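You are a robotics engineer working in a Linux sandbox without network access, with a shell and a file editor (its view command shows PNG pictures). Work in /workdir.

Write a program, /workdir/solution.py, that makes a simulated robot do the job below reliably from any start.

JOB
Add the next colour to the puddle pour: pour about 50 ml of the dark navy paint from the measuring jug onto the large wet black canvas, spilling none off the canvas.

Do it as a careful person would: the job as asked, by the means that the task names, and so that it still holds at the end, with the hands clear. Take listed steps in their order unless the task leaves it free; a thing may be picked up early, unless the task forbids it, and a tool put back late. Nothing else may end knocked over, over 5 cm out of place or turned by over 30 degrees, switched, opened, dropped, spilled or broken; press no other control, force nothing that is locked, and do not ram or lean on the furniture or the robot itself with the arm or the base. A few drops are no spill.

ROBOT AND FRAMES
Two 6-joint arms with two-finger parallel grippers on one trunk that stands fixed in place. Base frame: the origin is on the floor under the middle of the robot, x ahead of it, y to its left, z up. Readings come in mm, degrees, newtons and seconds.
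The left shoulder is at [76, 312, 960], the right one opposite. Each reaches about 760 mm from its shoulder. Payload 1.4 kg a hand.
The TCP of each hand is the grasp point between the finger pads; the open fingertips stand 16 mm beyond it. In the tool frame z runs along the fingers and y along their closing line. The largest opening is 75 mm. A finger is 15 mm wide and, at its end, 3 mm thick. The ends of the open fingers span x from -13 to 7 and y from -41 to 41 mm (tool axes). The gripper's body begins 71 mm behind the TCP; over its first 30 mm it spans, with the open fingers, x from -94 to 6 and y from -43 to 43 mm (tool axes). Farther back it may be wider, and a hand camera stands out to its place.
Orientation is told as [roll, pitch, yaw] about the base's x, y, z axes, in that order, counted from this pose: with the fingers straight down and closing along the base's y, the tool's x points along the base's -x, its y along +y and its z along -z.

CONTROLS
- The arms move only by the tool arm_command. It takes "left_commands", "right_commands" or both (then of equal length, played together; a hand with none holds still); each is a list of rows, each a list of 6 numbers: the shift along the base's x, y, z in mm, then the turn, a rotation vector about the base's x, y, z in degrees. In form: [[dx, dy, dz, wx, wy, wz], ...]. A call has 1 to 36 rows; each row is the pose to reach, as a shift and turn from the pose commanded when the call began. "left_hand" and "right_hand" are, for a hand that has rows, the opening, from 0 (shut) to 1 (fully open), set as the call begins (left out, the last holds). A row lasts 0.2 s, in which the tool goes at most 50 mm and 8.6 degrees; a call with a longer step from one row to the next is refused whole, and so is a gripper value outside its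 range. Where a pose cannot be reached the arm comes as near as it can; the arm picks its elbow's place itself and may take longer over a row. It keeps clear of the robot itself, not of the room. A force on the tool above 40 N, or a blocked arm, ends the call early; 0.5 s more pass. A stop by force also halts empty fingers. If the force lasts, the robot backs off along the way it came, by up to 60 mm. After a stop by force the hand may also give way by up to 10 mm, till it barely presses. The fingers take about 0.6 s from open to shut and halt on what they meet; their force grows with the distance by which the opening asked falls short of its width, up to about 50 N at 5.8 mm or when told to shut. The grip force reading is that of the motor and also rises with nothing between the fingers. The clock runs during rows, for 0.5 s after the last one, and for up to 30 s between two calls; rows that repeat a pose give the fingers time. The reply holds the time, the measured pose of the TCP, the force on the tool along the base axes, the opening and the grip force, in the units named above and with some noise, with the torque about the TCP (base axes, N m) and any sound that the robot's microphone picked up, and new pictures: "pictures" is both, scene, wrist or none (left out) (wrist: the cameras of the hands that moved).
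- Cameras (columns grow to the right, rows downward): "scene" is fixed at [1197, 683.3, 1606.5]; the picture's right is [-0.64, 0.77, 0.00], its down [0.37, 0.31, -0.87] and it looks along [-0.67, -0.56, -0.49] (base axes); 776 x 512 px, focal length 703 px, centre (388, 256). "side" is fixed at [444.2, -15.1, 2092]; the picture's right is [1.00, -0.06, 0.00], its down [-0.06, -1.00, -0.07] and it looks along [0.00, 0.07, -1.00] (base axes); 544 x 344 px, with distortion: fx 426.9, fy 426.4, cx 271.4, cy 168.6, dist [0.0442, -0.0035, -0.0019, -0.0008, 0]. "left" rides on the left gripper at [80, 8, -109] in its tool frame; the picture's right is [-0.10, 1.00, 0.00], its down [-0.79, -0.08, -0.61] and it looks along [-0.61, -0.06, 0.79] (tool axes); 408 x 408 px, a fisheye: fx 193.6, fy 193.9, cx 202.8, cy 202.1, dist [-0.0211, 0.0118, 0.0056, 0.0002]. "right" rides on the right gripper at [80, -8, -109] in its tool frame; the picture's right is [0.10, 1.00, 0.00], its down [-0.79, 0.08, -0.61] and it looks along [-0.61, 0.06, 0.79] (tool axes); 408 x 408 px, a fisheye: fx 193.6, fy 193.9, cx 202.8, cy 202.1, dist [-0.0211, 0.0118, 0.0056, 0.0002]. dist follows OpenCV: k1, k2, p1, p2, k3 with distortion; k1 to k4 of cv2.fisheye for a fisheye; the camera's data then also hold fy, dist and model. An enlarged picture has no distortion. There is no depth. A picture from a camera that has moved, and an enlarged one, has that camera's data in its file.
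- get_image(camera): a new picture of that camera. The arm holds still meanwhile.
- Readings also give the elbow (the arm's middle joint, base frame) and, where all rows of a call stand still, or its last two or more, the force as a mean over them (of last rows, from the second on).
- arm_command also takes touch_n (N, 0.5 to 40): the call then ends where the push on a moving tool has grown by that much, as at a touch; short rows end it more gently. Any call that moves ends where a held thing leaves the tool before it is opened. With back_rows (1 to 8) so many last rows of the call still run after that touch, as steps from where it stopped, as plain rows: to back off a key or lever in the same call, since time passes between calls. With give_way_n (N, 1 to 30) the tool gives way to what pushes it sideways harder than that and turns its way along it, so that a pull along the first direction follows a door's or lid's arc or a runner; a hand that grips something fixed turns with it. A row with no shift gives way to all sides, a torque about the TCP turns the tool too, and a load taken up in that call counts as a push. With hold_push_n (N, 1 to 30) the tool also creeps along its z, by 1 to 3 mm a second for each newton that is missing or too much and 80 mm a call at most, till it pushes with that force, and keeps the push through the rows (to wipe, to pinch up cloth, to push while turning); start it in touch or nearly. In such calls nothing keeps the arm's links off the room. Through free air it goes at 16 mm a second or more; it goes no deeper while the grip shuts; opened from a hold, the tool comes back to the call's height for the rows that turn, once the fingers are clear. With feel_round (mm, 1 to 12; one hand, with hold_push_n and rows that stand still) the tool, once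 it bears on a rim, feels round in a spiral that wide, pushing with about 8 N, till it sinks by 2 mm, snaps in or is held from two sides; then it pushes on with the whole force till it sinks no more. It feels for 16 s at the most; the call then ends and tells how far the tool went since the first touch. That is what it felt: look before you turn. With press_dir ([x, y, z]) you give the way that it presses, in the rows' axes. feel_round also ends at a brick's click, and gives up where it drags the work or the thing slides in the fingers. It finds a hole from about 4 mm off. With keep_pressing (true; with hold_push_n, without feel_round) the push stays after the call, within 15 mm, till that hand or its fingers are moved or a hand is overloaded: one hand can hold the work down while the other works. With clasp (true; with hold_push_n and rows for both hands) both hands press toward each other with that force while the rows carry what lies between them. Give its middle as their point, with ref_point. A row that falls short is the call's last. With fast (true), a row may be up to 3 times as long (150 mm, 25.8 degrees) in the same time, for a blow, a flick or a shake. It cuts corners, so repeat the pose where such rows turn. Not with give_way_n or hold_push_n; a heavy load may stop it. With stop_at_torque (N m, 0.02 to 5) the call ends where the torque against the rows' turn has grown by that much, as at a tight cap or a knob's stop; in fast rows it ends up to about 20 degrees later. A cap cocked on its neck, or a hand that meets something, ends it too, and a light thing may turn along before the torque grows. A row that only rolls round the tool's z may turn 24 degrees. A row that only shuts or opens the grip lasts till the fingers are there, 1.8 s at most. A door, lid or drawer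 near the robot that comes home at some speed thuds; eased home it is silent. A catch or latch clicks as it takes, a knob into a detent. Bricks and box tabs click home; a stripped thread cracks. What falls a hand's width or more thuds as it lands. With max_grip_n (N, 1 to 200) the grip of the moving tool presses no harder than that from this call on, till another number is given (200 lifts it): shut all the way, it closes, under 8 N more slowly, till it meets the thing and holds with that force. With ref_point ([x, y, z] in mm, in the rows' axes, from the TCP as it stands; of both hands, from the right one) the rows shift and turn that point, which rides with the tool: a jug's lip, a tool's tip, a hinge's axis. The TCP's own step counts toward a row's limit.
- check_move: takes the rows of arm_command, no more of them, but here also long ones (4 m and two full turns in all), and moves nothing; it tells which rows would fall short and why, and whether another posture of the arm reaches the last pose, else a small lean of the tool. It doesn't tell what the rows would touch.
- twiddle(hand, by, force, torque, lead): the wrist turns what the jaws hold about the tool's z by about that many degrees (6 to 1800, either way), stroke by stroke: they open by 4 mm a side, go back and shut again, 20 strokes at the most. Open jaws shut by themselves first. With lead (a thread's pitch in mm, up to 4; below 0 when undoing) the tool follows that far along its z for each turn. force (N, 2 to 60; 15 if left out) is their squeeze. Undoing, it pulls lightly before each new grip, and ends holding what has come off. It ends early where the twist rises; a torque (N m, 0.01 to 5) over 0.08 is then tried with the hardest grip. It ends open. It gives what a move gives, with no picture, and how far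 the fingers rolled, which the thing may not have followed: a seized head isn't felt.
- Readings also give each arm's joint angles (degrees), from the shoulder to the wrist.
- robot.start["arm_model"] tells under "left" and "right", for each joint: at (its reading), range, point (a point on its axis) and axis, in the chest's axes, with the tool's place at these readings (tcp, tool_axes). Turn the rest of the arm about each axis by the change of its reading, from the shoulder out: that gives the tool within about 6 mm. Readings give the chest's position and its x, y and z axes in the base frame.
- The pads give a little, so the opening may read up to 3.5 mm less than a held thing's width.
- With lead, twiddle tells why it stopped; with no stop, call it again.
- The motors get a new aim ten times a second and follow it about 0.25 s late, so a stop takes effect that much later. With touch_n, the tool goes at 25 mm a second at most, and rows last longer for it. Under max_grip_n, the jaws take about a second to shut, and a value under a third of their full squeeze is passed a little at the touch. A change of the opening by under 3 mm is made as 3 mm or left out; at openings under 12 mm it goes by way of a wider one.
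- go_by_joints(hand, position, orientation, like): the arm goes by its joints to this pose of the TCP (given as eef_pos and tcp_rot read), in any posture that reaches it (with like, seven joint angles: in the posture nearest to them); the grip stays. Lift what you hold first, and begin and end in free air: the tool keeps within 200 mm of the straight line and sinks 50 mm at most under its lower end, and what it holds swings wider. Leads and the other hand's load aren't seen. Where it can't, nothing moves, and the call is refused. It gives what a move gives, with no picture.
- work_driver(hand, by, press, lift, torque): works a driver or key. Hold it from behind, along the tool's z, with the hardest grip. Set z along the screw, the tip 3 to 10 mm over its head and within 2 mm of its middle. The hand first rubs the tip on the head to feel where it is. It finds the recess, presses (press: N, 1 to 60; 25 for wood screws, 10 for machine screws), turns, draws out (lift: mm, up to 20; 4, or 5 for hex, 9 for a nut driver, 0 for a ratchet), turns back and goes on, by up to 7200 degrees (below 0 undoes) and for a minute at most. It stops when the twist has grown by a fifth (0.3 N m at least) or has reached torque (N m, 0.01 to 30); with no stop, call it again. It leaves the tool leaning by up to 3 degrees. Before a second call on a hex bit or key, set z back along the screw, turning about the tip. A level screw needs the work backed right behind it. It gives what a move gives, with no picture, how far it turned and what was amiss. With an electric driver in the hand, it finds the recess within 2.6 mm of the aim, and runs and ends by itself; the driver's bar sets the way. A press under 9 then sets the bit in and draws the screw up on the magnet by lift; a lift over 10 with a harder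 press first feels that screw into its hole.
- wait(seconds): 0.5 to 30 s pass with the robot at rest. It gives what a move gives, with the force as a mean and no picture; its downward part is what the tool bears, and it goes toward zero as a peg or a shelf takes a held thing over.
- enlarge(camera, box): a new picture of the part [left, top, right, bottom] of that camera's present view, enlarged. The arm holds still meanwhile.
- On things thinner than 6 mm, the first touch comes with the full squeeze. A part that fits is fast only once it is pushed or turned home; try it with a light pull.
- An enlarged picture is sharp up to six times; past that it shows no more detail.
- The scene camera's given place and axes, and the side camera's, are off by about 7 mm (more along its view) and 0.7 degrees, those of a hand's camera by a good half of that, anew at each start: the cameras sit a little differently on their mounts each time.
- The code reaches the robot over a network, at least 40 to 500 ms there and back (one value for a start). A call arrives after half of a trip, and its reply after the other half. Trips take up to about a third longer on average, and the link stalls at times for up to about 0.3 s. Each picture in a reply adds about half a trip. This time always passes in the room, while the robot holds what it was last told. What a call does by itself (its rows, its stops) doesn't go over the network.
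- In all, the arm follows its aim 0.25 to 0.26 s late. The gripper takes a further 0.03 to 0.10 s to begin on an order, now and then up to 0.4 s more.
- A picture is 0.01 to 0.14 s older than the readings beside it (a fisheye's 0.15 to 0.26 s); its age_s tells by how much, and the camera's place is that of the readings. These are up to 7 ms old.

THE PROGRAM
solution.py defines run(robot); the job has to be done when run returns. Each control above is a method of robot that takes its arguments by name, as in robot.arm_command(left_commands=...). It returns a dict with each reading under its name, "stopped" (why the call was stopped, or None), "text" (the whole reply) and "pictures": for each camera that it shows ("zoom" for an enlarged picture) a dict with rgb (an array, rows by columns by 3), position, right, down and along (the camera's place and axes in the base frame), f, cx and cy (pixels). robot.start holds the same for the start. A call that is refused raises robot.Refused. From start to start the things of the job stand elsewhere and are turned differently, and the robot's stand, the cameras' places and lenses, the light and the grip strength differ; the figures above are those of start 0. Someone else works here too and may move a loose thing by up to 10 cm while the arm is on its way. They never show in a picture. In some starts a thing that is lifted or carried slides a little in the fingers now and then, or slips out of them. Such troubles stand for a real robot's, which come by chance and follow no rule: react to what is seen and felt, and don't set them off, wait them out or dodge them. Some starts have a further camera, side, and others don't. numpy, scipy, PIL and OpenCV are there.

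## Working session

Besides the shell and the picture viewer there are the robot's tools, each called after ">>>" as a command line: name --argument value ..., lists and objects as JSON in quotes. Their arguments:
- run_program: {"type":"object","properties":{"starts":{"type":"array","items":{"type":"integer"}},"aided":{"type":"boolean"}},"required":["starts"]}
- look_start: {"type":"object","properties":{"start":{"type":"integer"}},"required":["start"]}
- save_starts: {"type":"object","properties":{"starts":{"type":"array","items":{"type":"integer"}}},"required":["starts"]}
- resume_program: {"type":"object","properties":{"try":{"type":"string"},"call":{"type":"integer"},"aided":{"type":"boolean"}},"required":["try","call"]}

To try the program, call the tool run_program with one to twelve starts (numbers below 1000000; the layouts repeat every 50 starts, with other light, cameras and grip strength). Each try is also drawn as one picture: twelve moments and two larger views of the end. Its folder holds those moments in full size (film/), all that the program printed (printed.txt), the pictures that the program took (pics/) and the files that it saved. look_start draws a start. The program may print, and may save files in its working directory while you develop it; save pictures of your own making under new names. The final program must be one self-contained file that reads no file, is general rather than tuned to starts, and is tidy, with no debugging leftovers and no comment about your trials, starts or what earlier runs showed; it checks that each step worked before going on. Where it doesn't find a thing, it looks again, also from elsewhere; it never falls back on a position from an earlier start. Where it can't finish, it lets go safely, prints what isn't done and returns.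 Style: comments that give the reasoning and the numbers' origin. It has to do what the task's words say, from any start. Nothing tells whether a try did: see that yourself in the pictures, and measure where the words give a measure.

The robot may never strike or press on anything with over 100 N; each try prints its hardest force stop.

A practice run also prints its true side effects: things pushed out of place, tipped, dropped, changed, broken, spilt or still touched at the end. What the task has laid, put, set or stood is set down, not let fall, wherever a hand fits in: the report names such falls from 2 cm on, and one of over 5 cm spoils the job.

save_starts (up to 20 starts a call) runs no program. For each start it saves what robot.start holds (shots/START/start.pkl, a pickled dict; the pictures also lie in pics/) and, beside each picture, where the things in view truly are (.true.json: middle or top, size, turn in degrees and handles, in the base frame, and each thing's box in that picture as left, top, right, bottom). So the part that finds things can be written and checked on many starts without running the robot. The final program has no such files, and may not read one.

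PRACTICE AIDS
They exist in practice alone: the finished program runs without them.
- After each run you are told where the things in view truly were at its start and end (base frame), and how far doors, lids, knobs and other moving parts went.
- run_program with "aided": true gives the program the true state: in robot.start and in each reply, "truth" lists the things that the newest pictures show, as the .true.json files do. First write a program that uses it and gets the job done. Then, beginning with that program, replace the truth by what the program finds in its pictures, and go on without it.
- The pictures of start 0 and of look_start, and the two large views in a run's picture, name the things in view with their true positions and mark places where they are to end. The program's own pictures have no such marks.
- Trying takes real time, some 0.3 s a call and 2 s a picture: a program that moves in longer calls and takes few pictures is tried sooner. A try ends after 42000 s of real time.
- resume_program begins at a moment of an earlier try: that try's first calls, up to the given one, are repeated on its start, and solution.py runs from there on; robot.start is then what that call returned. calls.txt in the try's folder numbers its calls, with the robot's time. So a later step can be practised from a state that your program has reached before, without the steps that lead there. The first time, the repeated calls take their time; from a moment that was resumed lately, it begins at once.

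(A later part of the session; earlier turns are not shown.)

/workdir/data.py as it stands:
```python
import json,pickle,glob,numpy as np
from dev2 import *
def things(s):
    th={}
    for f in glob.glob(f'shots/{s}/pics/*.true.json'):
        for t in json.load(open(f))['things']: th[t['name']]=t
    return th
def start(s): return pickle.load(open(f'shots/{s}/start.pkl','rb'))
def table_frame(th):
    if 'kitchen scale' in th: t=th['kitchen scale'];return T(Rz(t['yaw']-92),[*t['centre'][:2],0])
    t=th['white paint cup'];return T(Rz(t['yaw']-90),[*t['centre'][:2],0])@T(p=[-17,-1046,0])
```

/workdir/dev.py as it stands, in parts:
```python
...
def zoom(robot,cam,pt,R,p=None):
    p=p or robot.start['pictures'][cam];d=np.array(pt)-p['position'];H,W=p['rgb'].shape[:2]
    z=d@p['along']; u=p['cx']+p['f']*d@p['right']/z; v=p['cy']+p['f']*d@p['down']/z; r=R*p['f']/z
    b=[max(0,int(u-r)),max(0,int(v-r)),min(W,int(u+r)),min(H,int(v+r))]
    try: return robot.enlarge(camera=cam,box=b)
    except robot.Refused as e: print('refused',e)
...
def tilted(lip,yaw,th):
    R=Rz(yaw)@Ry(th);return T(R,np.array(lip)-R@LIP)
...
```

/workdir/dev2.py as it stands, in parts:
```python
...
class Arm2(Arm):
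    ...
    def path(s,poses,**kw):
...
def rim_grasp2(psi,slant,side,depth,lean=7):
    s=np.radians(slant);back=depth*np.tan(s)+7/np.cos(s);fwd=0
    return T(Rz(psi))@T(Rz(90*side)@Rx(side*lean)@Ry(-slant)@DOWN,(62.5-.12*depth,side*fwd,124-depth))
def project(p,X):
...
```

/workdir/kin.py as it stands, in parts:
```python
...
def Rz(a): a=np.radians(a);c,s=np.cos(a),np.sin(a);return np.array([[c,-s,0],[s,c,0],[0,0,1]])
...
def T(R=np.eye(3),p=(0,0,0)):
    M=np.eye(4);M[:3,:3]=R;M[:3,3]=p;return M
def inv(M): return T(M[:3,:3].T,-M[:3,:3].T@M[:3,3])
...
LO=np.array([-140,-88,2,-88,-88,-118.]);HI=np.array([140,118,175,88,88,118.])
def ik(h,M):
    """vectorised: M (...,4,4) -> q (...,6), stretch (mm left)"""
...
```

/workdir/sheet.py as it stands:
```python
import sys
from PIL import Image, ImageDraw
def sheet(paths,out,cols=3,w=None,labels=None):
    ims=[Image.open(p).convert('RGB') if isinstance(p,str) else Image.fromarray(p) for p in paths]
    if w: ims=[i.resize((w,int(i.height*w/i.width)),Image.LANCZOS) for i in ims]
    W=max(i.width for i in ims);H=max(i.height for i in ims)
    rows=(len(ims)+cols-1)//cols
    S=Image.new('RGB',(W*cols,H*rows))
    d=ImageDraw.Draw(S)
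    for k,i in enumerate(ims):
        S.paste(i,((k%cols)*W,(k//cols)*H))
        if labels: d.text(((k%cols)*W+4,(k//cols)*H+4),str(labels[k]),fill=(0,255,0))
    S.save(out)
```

```bash
cd /workdir && ls -ld --time-style=full-iso runs/* e?.py | awk '{print $6,$7,$9}' | sort; for d in runs/*; do echo $d $(tail -1 $d/calls.txt); done; ls -l --time-style=full-iso runs/015_start2 runs/015_start2/pics | awk '{print $6,$7,$9}' | head -30
```

```text
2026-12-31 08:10:24.094703697 runs/004_start5
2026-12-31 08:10:24.674703722 runs/004_start6
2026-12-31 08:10:26.058703780 runs/004_start0
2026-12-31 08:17:54.453324218 e1.py
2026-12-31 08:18:11.330723405 runs/005_start2
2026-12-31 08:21:48.638732570 runs/006_start2
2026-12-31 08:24:31.030739420 e2.py
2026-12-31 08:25:32.306742004 runs/007_start2
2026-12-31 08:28:53.717748461 e3.py
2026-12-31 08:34:58.750765896 runs/008_start2
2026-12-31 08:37:22.329778608 e4.py
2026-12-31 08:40:50.694780740 runs/009_start2
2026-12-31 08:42:20.558784531 runs/010_start2
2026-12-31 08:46:59.999192209 e5.py
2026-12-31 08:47:59.726798836 runs/011_start2
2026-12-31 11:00:06.127133158 runs/012_start2
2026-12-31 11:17:27.604997823 e6.py
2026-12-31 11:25:14.013017495 runs/013_start2
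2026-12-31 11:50:34.733081637 e7.py
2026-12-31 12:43:52.757216524 runs/014_start2
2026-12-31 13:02:58.741264860 e8.py
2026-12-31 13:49:57.765383761 runs/015_start2
runs/004_start0 3 0.4 s enlarge
runs/004_start5 3 0.5 s enlarge
runs/004_start6 3 0.9 s enlarge
runs/005_start2
runs/006_start2 20 29.9 s enlarge
runs/007_start2 45 54.8 s check_move
runs/008_start2 70 97.3 s enlarge
runs/009_start2 64 90.4 s enlarge
runs/010_start2
runs/011_start2 6 16.1 s arm_command
runs/012_start2 126 253.4 s enlarge
runs/013_start2 55 95.3 s enlarge
runs/014_start2 66 138.0 s enlarge
runs/015_start2 57 97.1 s enlarge
  
  
1970-01-01 00:00:00.000000000 calls.txt
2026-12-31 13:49:57.753383761 film
1970-01-01 00:00:00.000000000 film.png
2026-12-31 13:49:29.834343574 pics
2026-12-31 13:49:29.841382584 printed.txt
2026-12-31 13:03:15.078297495 solution.py
  
  
  
1970-01-01 00:00:00.000000000 058_left.json
1970-01-01 00:00:00.000000000 058_left.png
1970-01-01 00:00:00.000000000 059_zoom.json
1970-01-01 00:00:00.000000000 059_zoom.png
1970-01-01 00:00:00.000000000 060_zoom.json
1970-01-01 00:00:00.000000000 060_zoom.png
1970-01-01 00:00:00.000000000 061_zoom.json
1970-01-01 00:00:00.000000000 061_zoom.png
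1970-01-01 00:00:00.000000000 063_zoom.json
1970-01-01 00:00:00.000000000 063_zoom.png
1970-01-01 00:00:00.000000000 065_zoom.json
1970-01-01 00:00:00.000000000 065_zoom.png
1970-01-01 00:00:00.000000000 068_zoom.json
1970-01-01 00:00:00.000000000 068_zoom.png
1970-01-01 00:00:00.000000000 070_zoom.json
1970-01-01 00:00:00.000000000 070_zoom.png
1970-01-01 00:00:00.000000000 073_zoom.json
1970-01-01 00:00:00.000000000 073_zoom.pngtail: cannot open 'runs/005_start2/calls.txt' for reading: No such file or directory
tail: cannot open 'runs/010_start2/calls.txt' for reading: No such file or directory
```

```bash
cd /workdir
cat > p0.py <<'E'
from data import *
def Tz(a,p):
    a=np.radians(np.asarray(a,float));p=np.asarray(p,float);sh=np.broadcast_shapes(a.shape,p.shape[:-1])
    M=np.zeros(sh+(4,4));M[...,0,0]=M[...,1,1]=np.cos(a);M[...,1,0]=np.sin(a);M[...,0,1]=-np.sin(a);M[...,2,2]=M[...,3,3]=1;M[...,:3,3]=p;return M
def ok(h,M,st=8,jm=6):
    q,s=ik(h,M);return (np.minimum(q-LO,HI-q).min(-1)>jm)&(s>st)
def tip(th):
    return tilted([0,0,max(60,124*np.cos(np.radians(th))-26*np.sin(np.radians(th))+30)],0,th)
if __name__=='__main__':
  for psi in (100,120,135,145,215,225,240):
    out=[]
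    for sl in (20,35,45,55,63,70):
        G=rim_grasp2(psi,sl,1,16,4)
        R=np.arange(400,800,5.);Y=np.arange(-180,180,4.)
        P=Tz(Y[None],np.stack([60+R,0*R-300,0*R+950],-1)[:,None])
        good=np.ones(P.shape[:2],bool)
        for th in (40,50,60,68): good&=ok('right',P@tip(th)@G)
        i=np.where(good.any(1))[0]
        out.append('%d@%d'%(R[i[-1]],Y[good[i[-1]]].mean()) if len(i) else '-')
    print(psi,out)
  for sl in (0,20,35,45,55,63,70):
    G=rim_grasp2(0,sl,1,16,4)
    R=np.arange(200,800,5.);Y=np.arange(-180,180,4.)
    P=Tz(Y[None],np.stack([60+R,0*R-300,0*R+900],-1)[:,None])
    for lift in (0,40,85):
        good=ok('right',P@G)&ok('right',T(p=(0,0,lift))@P@G);i=np.where(good.any(1))[0]
        print(sl,lift,'axis reach',R[i[0]],R[i[-1]],Y[good[i[-1]]].mean(),'yaw range at 400,450,500,550,600',[int(good[np.searchsorted(R,r)].sum()*4) for r in (400,450,500,550,600)])
  for s in range(50):
    th=things(s);F=table_frame(th);c=th['large wet canvas'];C=T(Rz(c['yaw']),c['centre'])
    g=np.stack(np.meshgrid(np.arange(100,900,5.),np.arange(-800,900,5.),[900.],[1.]),-1).reshape(-1,4)
    a=g@inv(F).T;b=g@inv(C).T
    d=np.linalg.norm(np.maximum(np.abs(b[:,:2])-[305,233],0),axis=1)
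    m=(a[:,0]>-135+65)&(d>85)&(a[:,1]<(inv(F)@C)[1,3])
    D=np.hypot(g[:,0]-60,g[:,1]-300);D[~m]=1e4;i=D.argmin()
    ring=(C@[60,52,0,1])[:2]
    print(s,'spot',g[i,:2],int(D[i]),'ring',int(np.hypot(*(ring-[60,300]))),int(np.hypot(*(ring-[60,-300]))),'edge',(F@[-135,300,0,1])[:2].round())
E
python p0.py
```

```text
100 ['565@138', '635@138', '670@136', '700@136', '710@136', '705@142']
120 ['535@130', '615@126', '660@122', '690@120', '710@118', '720@116']
135 ['510@126', '590@118', '640@114', '680@108', '705@106', '725@102']
145 ['490@124', '570@114', '625@108', '670@102', '700@98', '720@94']
215 ['-', '-', '435@76', '480@76', '510@76', '535@78']
225 ['-', '-', '-', '440@76', '470@76', '490@76']
240 ['-', '-', '-', '-', '-', '405@72']
0 0 axis reach 210.0 450.0 164.0 yaw range at 400,450,500,550,600 [52, 12, 0, 0, 0]Traceback (most recent call last):
  File "/workdir/p0.py", line 27, in <module>
    print(sl,lift,'axis reach',R[i[0]],R[i[-1]],Y[good[i[-1]]].mean(),'yaw range at 400,450,500,550,600',[int(good[np.searchsorted(R,r)].sum()*4) for r in (400,450,500,550,600)])
                                 ~^^^
IndexError: index 0 is out of bounds for axis 0 with size 0
```

```bash
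cd /workdir && sed -i "s/        print(sl,lift,'axis reach'/        if len(i): print(sl,lift,'axis reach'/" p0.py && python p0.py | tail -n +8
```

```text
0 0 axis reach 210.0 450.0 164.0 yaw range at 400,450,500,550,600 [52, 12, 0, 0, 0]
20 0 axis reach 200.0 515.0 -138.0 yaw range at 400,450,500,550,600 [124, 96, 48, 0, 0]
20 40 axis reach 200.0 465.0 -128.0 yaw range at 400,450,500,550,600 [84, 44, 0, 0, 0]
20 85 axis reach 280.0 340.0 -116.0 yaw range at 400,450,500,550,600 [0, 0, 0, 0, 0]
35 0 axis reach 200.0 575.0 -126.0 yaw range at 400,450,500,550,600 [144, 128, 100, 64, 0]
35 40 axis reach 200.0 550.0 -126.0 yaw range at 400,450,500,550,600 [120, 104, 80, 8, 0]
35 85 axis reach 200.0 510.0 -126.0 yaw range at 400,450,500,550,600 [92, 76, 32, 0, 0]
45 0 axis reach 200.0 620.0 -120.0 yaw range at 400,450,500,550,600 [148, 136, 120, 96, 52]
45 40 axis reach 200.0 595.0 -118.0 yaw range at 400,450,500,550,600 [132, 124, 104, 76, 0]
45 85 axis reach 200.0 560.0 -118.0 yaw range at 400,450,500,550,600 [112, 104, 80, 40, 0]
55 0 axis reach 200.0 665.0 -116.0 yaw range at 400,450,500,550,600 [148, 140, 132, 112, 84]
55 40 axis reach 200.0 640.0 -116.0 yaw range at 400,450,500,550,600 [136, 132, 116, 100, 68]
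55 85 axis reach 200.0 610.0 -116.0 yaw range at 400,450,500,550,600 [120, 116, 104, 84, 40]
63 0 axis reach 200.0 695.0 -114.0 yaw range at 400,450,500,550,600 [144, 144, 132, 120, 100]
63 40 axis reach 200.0 675.0 -114.0 yaw range at 400,450,500,550,600 [136, 136, 128, 112, 88]
63 85 axis reach 200.0 650.0 -114.0 yaw range at 400,450,500,550,600 [128, 128, 116, 100, 72]
70 0 axis reach 200.0 720.0 -112.0 yaw range at 400,450,500,550,600 [144, 144, 136, 128, 112]
70 40 axis reach 200.0 705.0 -112.0 yaw range at 400,450,500,550,600 [136, 136, 132, 120, 104]
70 85 axis reach 200.0 680.0 -112.0 yaw range at 400,450,500,550,600 [128, 132, 124, 112, 92]
0 spot [ 410. -115.] 542 ring 603 812 edge [ 340. -150.]
1 spot [ 460. -175.] 620 ring 665 739 edge [ 390. -200.]
2 spot [ 460. -185.] 628 ring 577 647 edge [ 390. -200.]
3 spot [460. -70.] 544 ring 772 981 edge [ 390. -150.]
4 spot [410. -60.] 502 ring 652 855 edge [ 340. -150.]
5 spot [460. -15.] 509 ring 712 951 edge [ 390. -150.]
6 spot [510. -95.] 598 ring 734 908 edge [ 440. -200.]Traceback (most recent call last):
  File "/workdir/p0.py", line 29, in <module>
    th=things(s);F=table_frame(th);c=th['large wet canvas'];C=T(Rz(c['yaw']),c['centre'])
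                   ~~~~~~~~~~~^^^^
  File "/workdir/data.py", line 11, in table_frame
    t=th['white paint cup'];return T(Rz(t['yaw']-90),[*t['centre'][:2],0])@T(p=[-17,-1046,0])
      ~~^^^^^^^^^^^^^^^^^^^
KeyError: 'white paint cup'
```

```bash
cd /workdir && python -c "
from sheet import sheet
f=['shots/%d/pics/000_scene.png'%s for s in range(25)]
sheet(f,'v/a.png',5,388,list(range(25)))
f=['shots/%d/pics/000_scene.png'%s for s in range(25,50)]
sheet(f,'v/b.png',5,388,list(range(25,50)))
"
```

```text
(no output)
```

View /workdir/v/a.png

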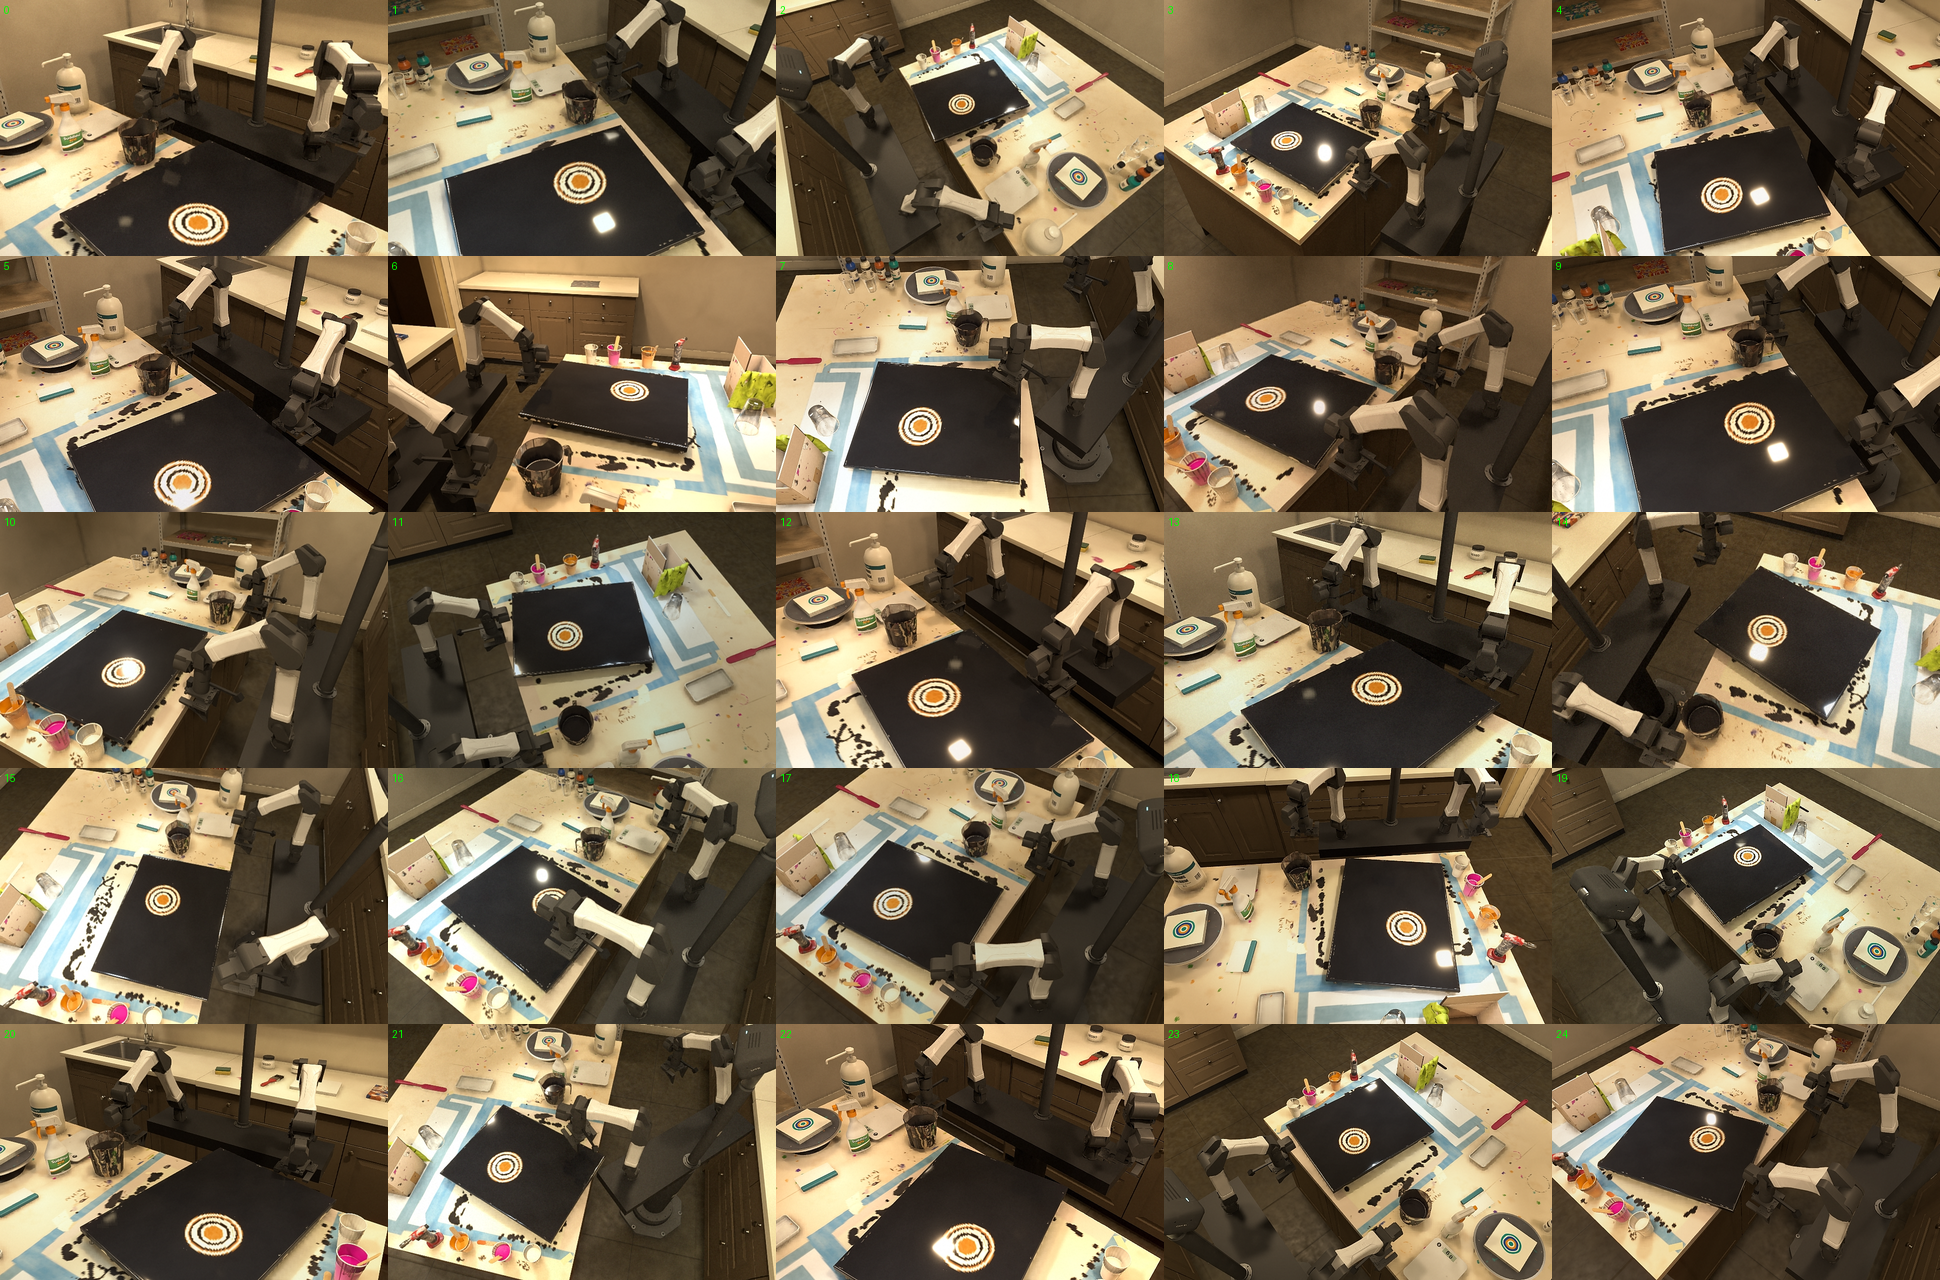

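View /workdir/v/b.png

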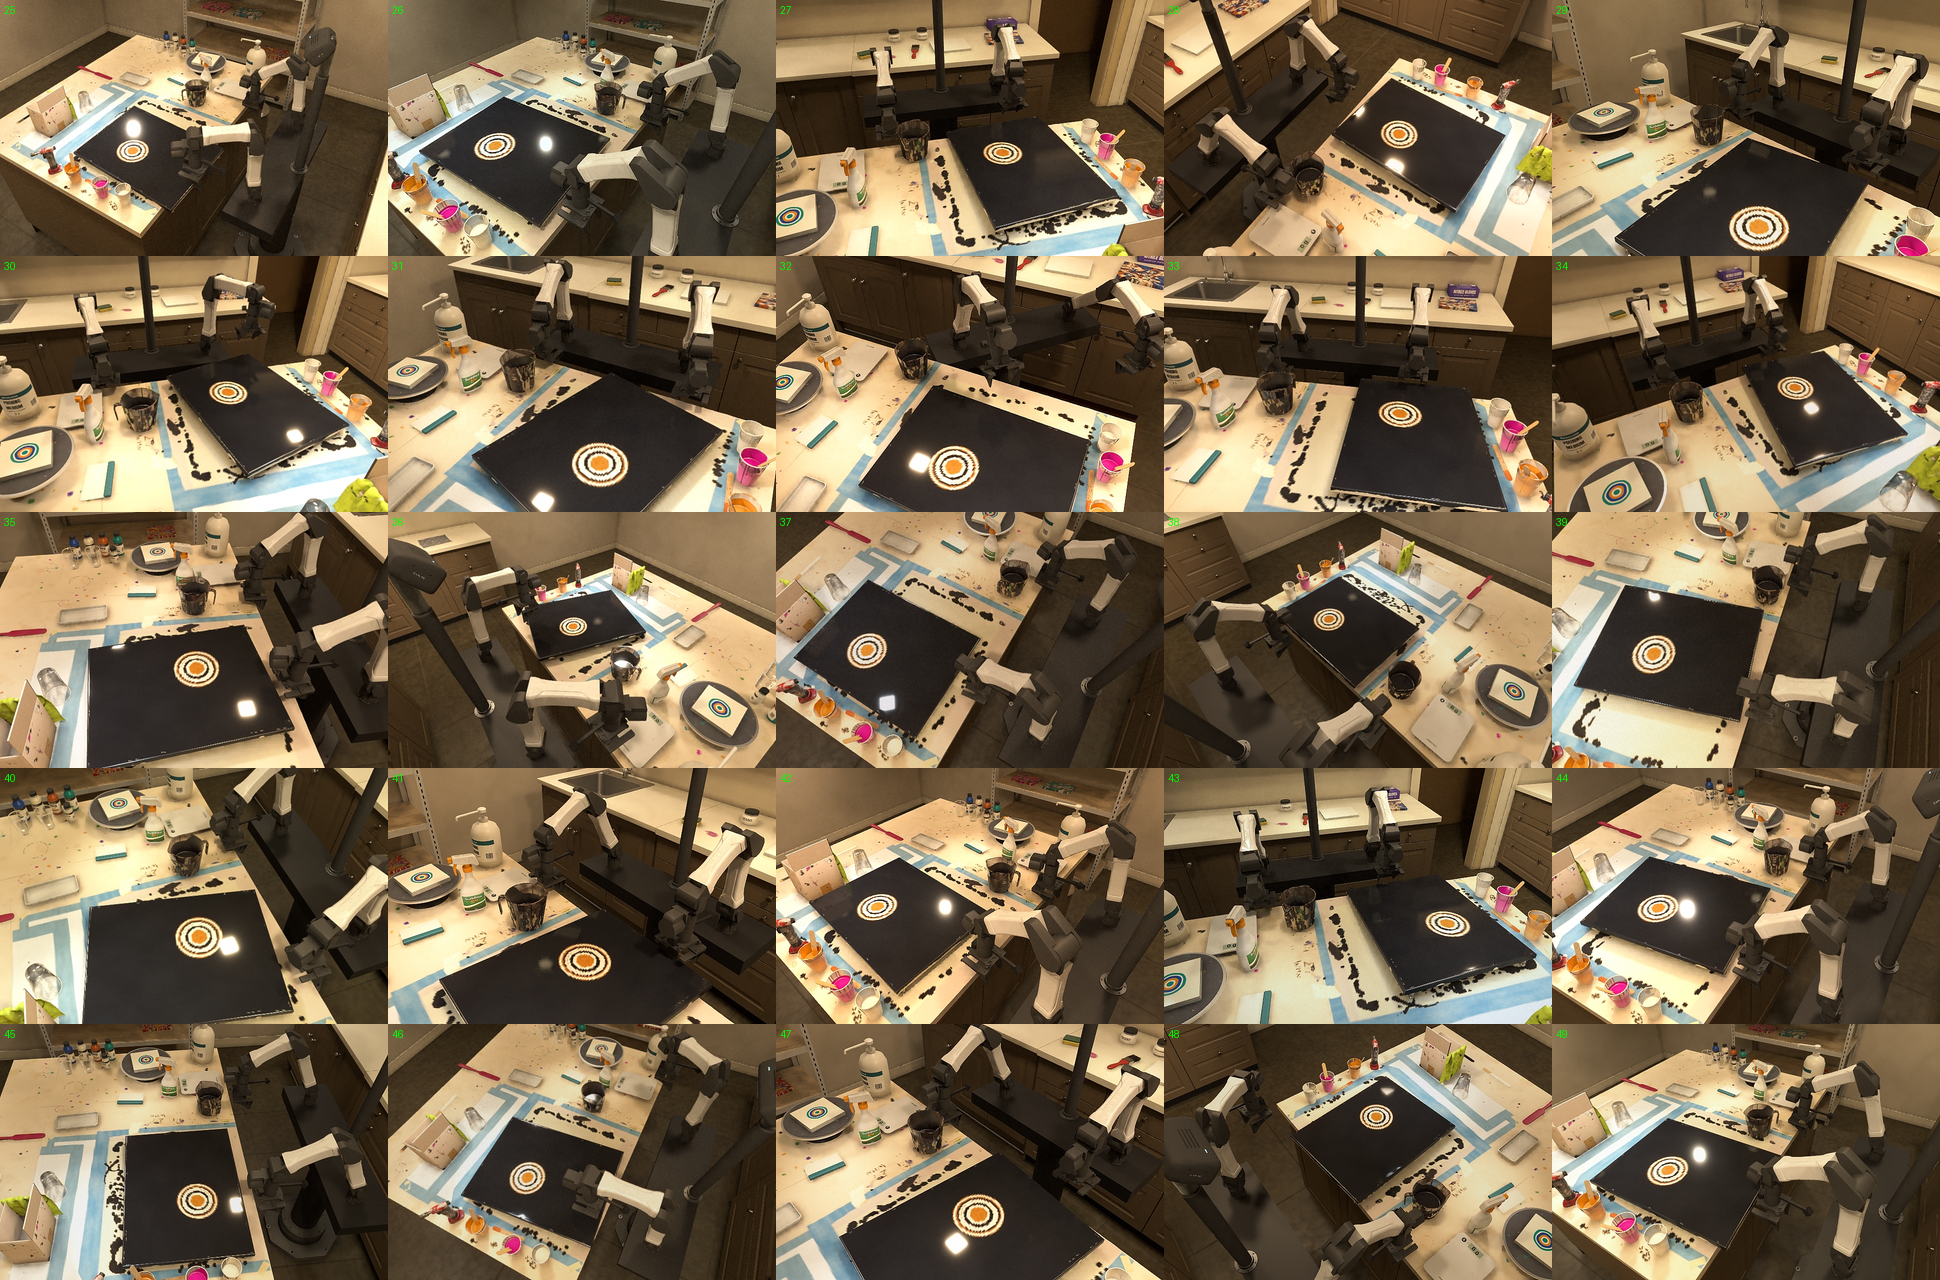

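```bash
cd /workdir && python - <<'E'
s=open('data.py').read()
s=s.replace("    t=th['white paint cup']","    if 'water spray bottle' in th: t=th['water spray bottle'];return T(Rz(t['yaw']-165),[*t['centre'][:2],0])@T(p=[-175,-65,0])\n    t=th['white paint cup']")
open('data.py','w').write(s)
E
python p0.py | tail -n 50; python - <<'E'
from data import *
for s in range(50):
    d=start(s)
    print(s,[(np.round(d[h+'_eef_pos']).astype(int).tolist(),np.round(d[h+'_tcp_rot']).astype(int).tolist()) for h in('left','right')])
E
```

```text
100 ['565@138', '635@138', '670@136', '700@136', '710@136', '705@142']
120 ['535@130', '615@126', '660@122', '690@120', '710@118', '720@116']
135 ['510@126', '590@118', '640@114', '680@108', '705@106', '725@102']
145 ['490@124', '570@114', '625@108', '670@102', '700@98', '720@94']
215 ['-', '-', '435@76', '480@76', '510@76', '535@78']
225 ['-', '-', '-', '440@76', '470@76', '490@76']
240 ['-', '-', '-', '-', '-', '405@72']
0 0 axis reach 210.0 450.0 164.0 yaw range at 400,450,500,550,600 [52, 12, 0, 0, 0]
20 0 axis reach 200.0 515.0 -138.0 yaw range at 400,450,500,550,600 [124, 96, 48, 0, 0]
20 40 axis reach 200.0 465.0 -128.0 yaw range at 400,450,500,550,600 [84, 44, 0, 0, 0]
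20 85 axis reach 280.0 340.0 -116.0 yaw range at 400,450,500,550,600 [0, 0, 0, 0, 0]
35 0 axis reach 200.0 575.0 -126.0 yaw range at 400,450,500,550,600 [144, 128, 100, 64, 0]
35 40 axis reach 200.0 550.0 -126.0 yaw range at 400,450,500,550,600 [120, 104, 80, 8, 0]
35 85 axis reach 200.0 510.0 -126.0 yaw range at 400,450,500,550,600 [92, 76, 32, 0, 0]
45 0 axis reach 200.0 620.0 -120.0 yaw range at 400,450,500,550,600 [148, 136, 120, 96, 52]
45 40 axis reach 200.0 595.0 -118.0 yaw range at 400,450,500,550,600 [132, 124, 104, 76, 0]
45 85 axis reach 200.0 560.0 -118.0 yaw range at 400,450,500,550,600 [112, 104, 80, 40, 0]
55 0 axis reach 200.0 665.0 -116.0 yaw range at 400,450,500,550,600 [148, 140, 132, 112, 84]
55 40 axis reach 200.0 640.0 -116.0 yaw range at 400,450,500,550,600 [136, 132, 116, 100, 68]
55 85 axis reach 200.0 610.0 -116.0 yaw range at 400,450,500,550,600 [120, 116, 104, 84, 40]
63 0 axis reach 200.0 695.0 -114.0 yaw range at 400,450,500,550,600 [144, 144, 132, 120, 100]
63 40 axis reach 200.0 675.0 -114.0 yaw range at 400,450,500,550,600 [136, 136, 128, 112, 88]
63 85 axis reach 200.0 650.0 -114.0 yaw range at 400,450,500,550,600 [128, 128, 116, 100, 72]
70 0 axis reach 200.0 720.0 -112.0 yaw range at 400,450,500,550,600 [144, 144, 136, 128, 112]
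70 40 axis reach 200.0 705.0 -112.0 yaw range at 400,450,500,550,600 [136, 136, 132, 120, 104]
70 85 axis reach 200.0 680.0 -112.0 yaw range at 400,450,500,550,600 [128, 132, 124, 112, 92]
0 spot [ 410. -115.] 542 ring 603 812 edge [ 340. -150.]
1 spot [ 460. -175.] 620 ring 665 739 edge [ 390. -200.]
2 spot [ 460. -185.] 628 ring 577 647 edge [ 390. -200.]
3 spot [460. -70.] 544 ring 772 981 edge [ 390. -150.]
4 spot [410. -60.] 502 ring 652 855 edge [ 340. -150.]
5 spot [460. -15.] 509 ring 712 951 edge [ 390. -150.]
6 spot [510. -95.] 598 ring 734 908 edge [ 440. -200.]
0 [([238, 462, 1034], [0, 0, 0]), ([301, -246, 884], [0, 0, 0])]
1 [([305, 300, 885], [0, 0, 0]), ([307, -300, 884], [0, 0, 0])]
2 [([235, 461, 1034], [0, 1, 0]), ([294, -560, 886], [0, 0, 0])]
3 [([303, 300, 889], [0, 1, 0]), ([308, -302, 883], [0, 0, 0])]
4 [([238, 461, 1034], [0, 0, 0]), ([300, -246, 884], [0, 0, 0])]
5 [([294, 376, 884], [0, -1, 0]), ([304, -302, 884], [0, 0, 0])]
6 [([304, 299, 885], [0, 0, 0]), ([306, -300, 884], [0, 0, 0])]
7 [([238, 462, 1034], [0, 0, 0]), ([399, -300, 884], [0, 0, 0])]
8 [([306, 302, 885], [0, 0, 0]), ([307, -299, 885], [0, 0, 0])]
9 [([306, 300, 886], [0, 0, 0]), ([397, -301, 885], [0, 0, 0])]
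10 [([304, 300, 888], [0, 0, 0]), ([292, -378, 884], [0, 0, 0])]
11 [([307, 300, 885], [0, 0, 0]), ([306, -299, 885], [0, 0, 0])]
12 [([308, 300, 885], [0, -1, -1]), ([307, -302, 884], [0, 0, 0])]
13 [([292, 378, 884], [0, 0, 0]), ([303, -300, 884], [0, 1, 0])]
14 [([237, 463, 1034], [1, 0, 0]), ([397, -300, 885], [0, 0, 0])]
15 [([238, 462, 1034], [0, 0, 0]), ([303, -302, 884], [0, 1, 0])]
16 [([303, 298, 1033], [0, 1, -1]), ([236, -463, 1034], [0, 0, 0])]
17 [([236, 463, 1035], [1, 0, 0]), ([300, -246, 884], [0, 0, 0])]
18 [([306, 300, 1033], [0, 0, 0]), ([237, -463, 1034], [0, 0, 0])]
19 [([292, 378, 885], [0, 0, -1]), ([292, -378, 884], [0, 0, 0])]
20 [([294, 377, 887], [0, 0, 0]), ([400, -304, 888], [0, -1, 0])]
21 [([237, 460, 1034], [0, 0, 0]), ([399, -297, 884], [1, 0, 0])]
22 [([238, 461, 1034], [0, 0, 0]), ([293, -376, 885], [0, 0, 0])]
23 [([306, 298, 886], [0, 0, -1]), ([398, -303, 886], [0, 0, 0])]
24 [([307, 302, 885], [0, 0, 0]), ([397, -302, 884], [0, 0, 0])]
25 [([237, 463, 1035], [1, 0, 0]), ([306, -302, 884], [0, 0, 0])]
26 [([306, 300, 884], [0, 0, 0]), ([307, -300, 885], [0, 0, 0])]
27 [([302, 300, 890], [0, 0, 0]), ([399, -301, 884], [0, 0, 0])]
28 [([302, 300, 890], [0, 1, -1]), ([398, -297, 886], [0, 0, 1])]
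29 [([303, 300, 891], [0, 1, 0]), ([303, -300, 884], [0, 1, 1])]
30 [([237, 464, 1035], [1, 0, 0]), ([299, -246, 884], [0, 0, 0])]
31 [([288, 376, 886], [0, 1, -1]), ([300, -244, 884], [0, 0, 0])]
32 [([499, 299, 893], [0, 0, 0]), ([496, -300, 1036], [0, -29, 0])]
33 [([308, 300, 887], [0, -1, 0]), ([398, -298, 886], [0, 0, 0])]
34 [([307, 299, 885], [0, 0, 0]), ([305, -300, 884], [0, 0, 0])]
35 [([298, 246, 884], [0, 0, 0]), ([300, -246, 884], [0, 0, 0])]
36 [([306, 300, 1033], [0, 0, 0]), ([237, -460, 1033], [1, 0, 0])]
37 [([302, 245, 887], [0, -1, 0]), ([290, -377, 885], [0, 0, 0])]
38 [([306, 298, 884], [0, 0, -1]), ([306, -298, 884], [0, 0, 1])]
39 [([306, 298, 885], [0, 0, 0]), ([306, -300, 884], [0, 0, 0])]
40 [([293, 378, 884], [0, 0, -1]), ([300, -246, 884], [0, 0, 0])]
41 [([306, 301, 886], [0, 0, 0]), ([398, -297, 886], [0, 0, 1])]
42 [([298, 244, 886], [0, 0, 0]), ([301, -246, 884], [0, 0, 0])]
43 [([305, 300, 888], [0, 0, 0]), ([400, -299, 888], [0, -1, 0])]
44 [([305, 300, 885], [0, 0, 0]), ([306, -300, 885], [0, 0, 0])]
45 [([398, 303, 886], [0, 0, 0]), ([396, -303, 884], [0, 0, 0])]
46 [([307, 302, 1033], [0, 0, 0]), ([237, -463, 1034], [0, 0, 0])]
47 [([303, 297, 890], [0, 1, -1]), ([398, -301, 885], [0, 0, 0])]
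48 [([237, 463, 1034], [1, 0, 0]), ([398, -303, 886], [0, 0, 0])]
49 [([300, 242, 886], [0, 0, 0]), ([397, -303, 886], [0, 0, 0])]Traceback (most recent call last):
  File "/workdir/p0.py", line 29, in <module>
    th=things(s);F=table_frame(th);c=th['large wet canvas'];C=T(Rz(c['yaw']),c['centre'])
                   ~~~~~~~~~~~^^^^
  File "/workdir/data.py", line 12, in table_frame
    t=th['white paint cup'];return T(Rz(t['yaw']-90),[*t['centre'][:2],0])@T(p=[-17,-1046,0])
      ~~^^^^^^^^^^^^^^^^^^^
KeyError: 'white paint cup'
```

```bash
cd /workdir && ls runs/013_start2/film; python -c "
from sheet import sheet
import glob
f=sorted(glob.glob('runs/004_start*/pics/*zoom.png'))+sorted(glob.glob('runs/006_start2/pics/*zoom.png'))
print(f)
sheet(f[:12],'v/a.png',4,480,[x[5:] for x in f])
"
```

```text
00_0s.png
01_6s.png
02_20s.png
03_25s.png
04_38s.png
05_44s.png
06_55s.png
07_61s.png
08_76s.png
09_81s.png
10_93s.png
11_95s.png
['runs/004_start0/pics/001_zoom.png', 'runs/004_start0/pics/002_zoom.png', 'runs/004_start0/pics/003_zoom.png', 'runs/004_start5/pics/001_zoom.png', 'runs/004_start5/pics/002_zoom.png', 'runs/004_start5/pics/003_zoom.png', 'runs/004_start6/pics/001_zoom.png', 'runs/004_start6/pics/002_zoom.png', 'runs/004_start6/pics/003_zoom.png', 'runs/006_start2/pics/005_zoom.png', 'runs/006_start2/pics/006_zoom.png', 'runs/006_start2/pics/008_zoom.png', 'runs/006_start2/pics/009_zoom.png', 'runs/006_start2/pics/011_zoom.png', 'runs/006_start2/pics/012_zoom.png', 'runs/006_start2/pics/014_zoom.png', 'runs/006_start2/pics/015_zoom.png', 'runs/006_start2/pics/021_zoom.png', 'runs/006_start2/pics/022_zoom.png']
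```

View /workdir/v/a.png

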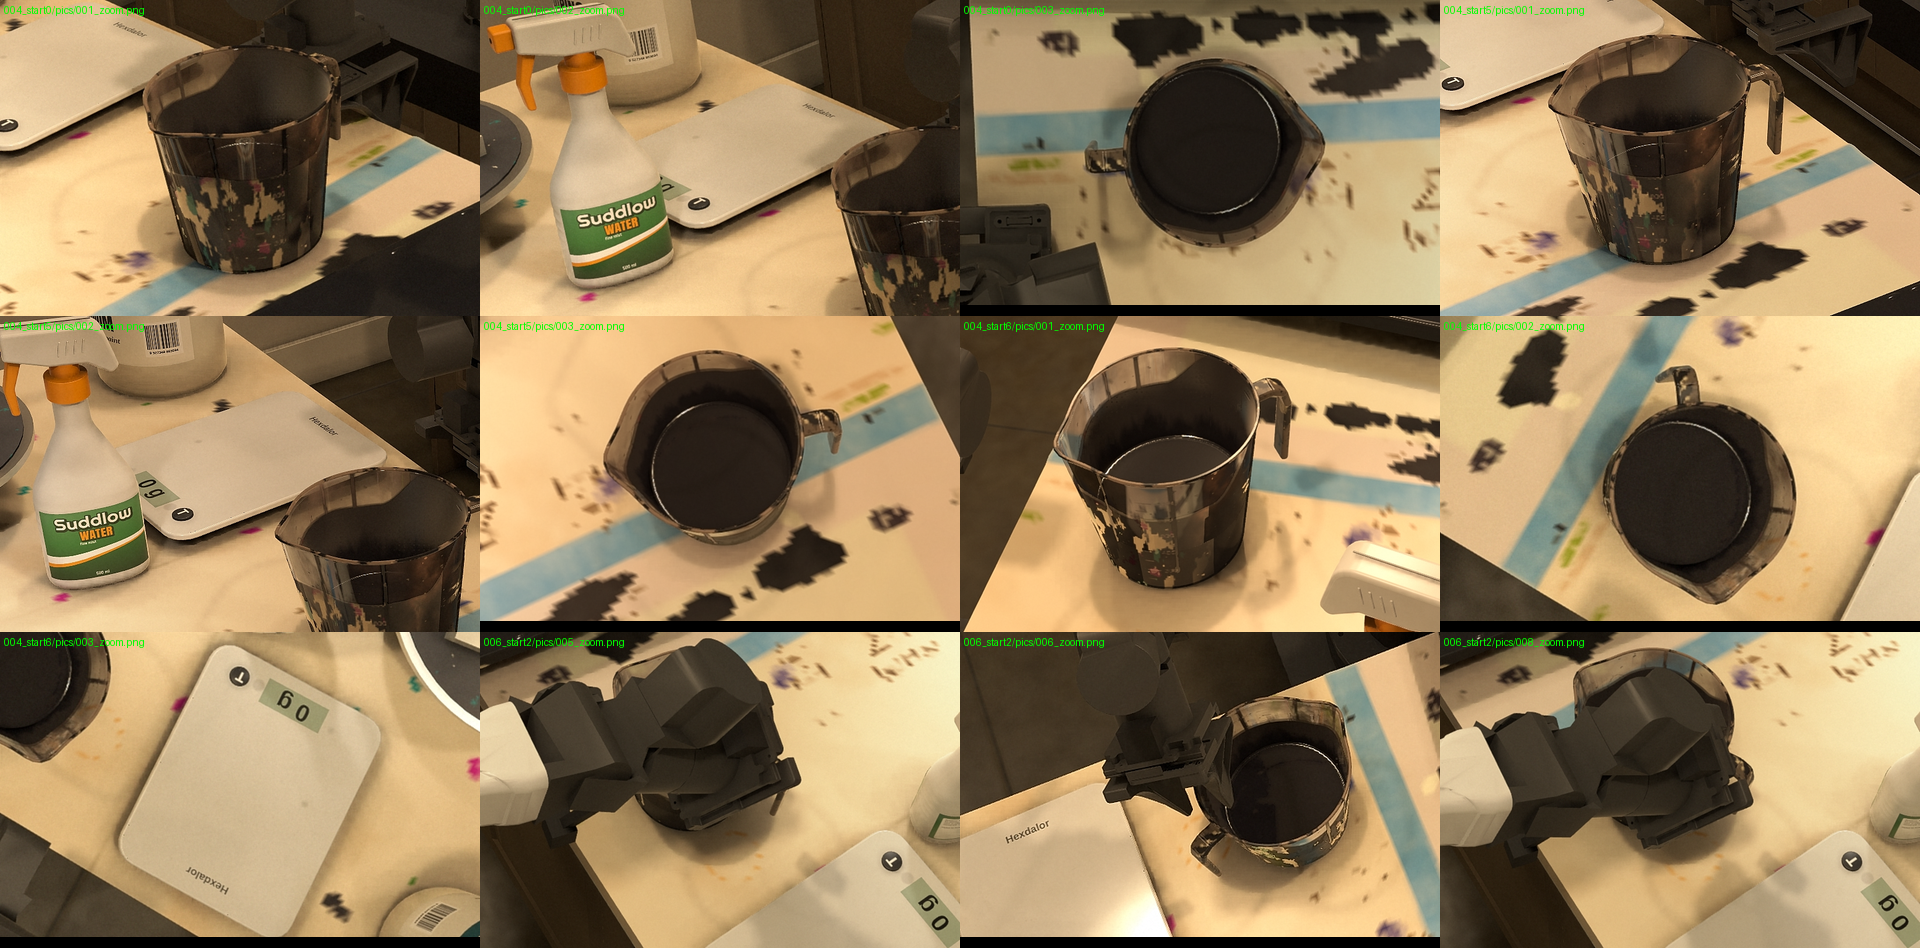

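```bash
cd /workdir && cat runs/013_start2/pics/016_zoom.json; echo; cat runs/015_start2/pics/058_left.json; echo;  cat runs/015_start2/pics/059_zoom.json; echo; cat runs/004_start0/pics/001_zoom.json; echo; cat runs/004_start0/pics/003_zoom.json; echo; python - <<'E'
from data import *
for s in (7,21,18,32): print(s,{k:(v['centre'],v.get('yaw')) for k,v in things(s).items()})
d=start(0);print({k:(v if k!='rgb' else (v.shape,v.dtype)) for k,v in d['pictures']['left'].items()})
print([ (start(s)['pictures']['scene'].get('model'),round(start(s)['pictures']['scene']['f']),round(start(s)['pictures']['left']['f']),start(s)['pictures']['left']['rgb'].shape[:2]) for s in range(0,50,3)])
import cv2,scipy;print(cv2.__version__,scipy.__version__,np.__version__)
E
```

```text
{"position": [368.3, 327.9, 1170.1], "right": [0.7825, 0.6187, 0.0704], "down": [0.008, -0.1231, 0.9923], "along": [0.6226, -0.7759, -0.1013], "f": 519.1, "cx": 235.1, "cy": 399.8, "age_s": 0.211}
{"position": [369.2, 327.5, 1170.2], "right": [0.7828, 0.6182, 0.071], "down": [0.0062, -0.1218, 0.9926], "along": [0.6222, -0.7765, -0.0992], "f": 193.6, "cx": 202.8, "cy": 202.1, "fy": 193.9, "dist": [-0.0211, 0.0118, 0.0056, 0.0002], "model": "fisheye", "age_s": 0.226}
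{"position": [369.2, 327.5, 1170.2], "right": [0.7828, 0.6182, 0.071], "down": [0.0062, -0.1218, 0.9926], "along": [0.6222, -0.7765, -0.0992], "f": 592.2, "cx": 239.1, "cy": 374.3, "age_s": 0.232}
{"position": [1197.0, 683.3, 1606.5], "right": [-0.6374, 0.7705, 0.0], "down": [0.374, 0.3094, -0.8743], "along": [-0.6736, -0.5573, -0.4854], "f": 2749.0, "cx": 827.7, "cy": 148.5, "age_s": 0.044}
{"position": [444.2, -15.1, 2092.0], "right": [0.9985, -0.0554, 0.0], "down": [-0.0552, -0.9962, -0.0677], "along": [0.0037, 0.0676, -0.9977], "f": 1679.3, "cx": 169.3, "cy": -127.7, "age_s": 0.044}
7 {'measuring jug': ([618.0, 327.0, 962.0], 52.0), 'large wet canvas': ([410.0, 725.0, 925.0], 37.0)}
21 {'measuring jug': ([638.0, 377.0, 962.0], 54.0), 'large wet canvas': ([342.0, 727.0, 925.0], 27.0)}
18 {'measuring jug': ([440.0, -505.0, 962.0], -173.0), 'large wet canvas': ([670.0, -107.0, 925.0], -9.0), 'white paint cup': ([442.0, 246.0, 948.0], 90.0), 'magenta-dipped stirring stick': ([564.0, 283.0, 971.0], 75.0), 'magenta paint cup': ([559.0, 266.0, 947.0], 90.0), 'copper-dipped stirring stick': ([625.0, 233.0, 901.0], -174.0), 'kitchen scale': ([425.0, -800.0, 909.0], 92.0), 'gold paint cup': ([731.0, 266.0, 948.0], 90.0), 'gold-dipped stirring stick': ([743.0, 253.0, 971.0], -48.0), 'water spray bottle': ([600.0, -735.0, 1012.0], 165.0)}
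32 {'measuring jug': ([186.0, -542.0, 962.0], -34.0), 'large wet canvas': ([729.0, -469.0, 925.0], -136.0), 'white paint cup': ([805.0, -33.0, 948.0], 45.0)}
{'position': array([ 156.5,  469.8, 1143.9]), 'right': array([0.09, 1.  , 0.  ]), 'down': array([ 0.79, -0.08,  0.61]), 'along': array([ 0.61, -0.05, -0.79]), 'f': 193.6, 'cx': 202.8, 'cy': 202.1, 'fy': 193.9, 'dist': array([-0.02,  0.01,  0.01,  0.  ]), 'model': 'fisheye', 'age_s': 0.195, 'rgb': ((408, 408, 3), dtype('uint8'))}
[(None, 703, 194, (408, 408)), (None, 703, 194, (408, 408)), (None, 598, 194, (408, 408)), (None, 695, 194, (408, 408)), (None, 703, 194, (408, 408)), (None, 501, 194, (408, 408)), (None, 534, 194, (408, 408)), (None, 568, 194, (408, 408)), (None, 502, 194, (408, 408)), (None, 703, 194, (408, 408)), (None, 555, 194, (408, 408)), (None, 606, 194, (408, 408)), (None, 439, 194, (408, 408)), (None, 584, 194, (408, 408)), (None, 544, 194, (408, 408)), (None, 703, 194, (408, 408)), (None, 687, 194, (408, 408))]
4.12.0 1.16.1 2.3.5
```

```bash
cd /workdir
cat >> data.py <<'E'
def pic(path):
    p=json.load(open(path[:-4]+'.json'));p={k:(np.array(v) if isinstance(v,list) else v) for k,v in p.items()}
    p['rgb']=np.array(Image.open(path).convert('RGB'));return p
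E
cat > t1.py <<'E'
from data import *
from sheet import sheet
import cv2
def topview(p,c,half,step=1.):
    g=np.arange(-half,half+step/2,step);X=np.stack([*np.meshgrid(g,g,indexing='xy'),np.zeros((len(g),len(g)))],-1)+c
    uv=project(p,X).astype('float32');return cv2.remap(p['rgb'],uv[...,0],uv[...,1],cv2.INTER_LINEAR)
pud=np.array([656,116,950.])+Rz(173)@[60,52,0]
fs=['runs/012_start2/pics/%03d_zoom.png'%i for i in (36,43,45,48,50,52,55,70,71)]+['runs/013_start2/pics/%03d_zoom.png'%i for i in (16,18,21,28,30,70)]
sheet([topview(pic(f),pud,150) for f in fs],'v/a.png',5,380,[f[5:8]+f[-13:] for f in fs])
E
python t1.py
```

```text
(no output)
```

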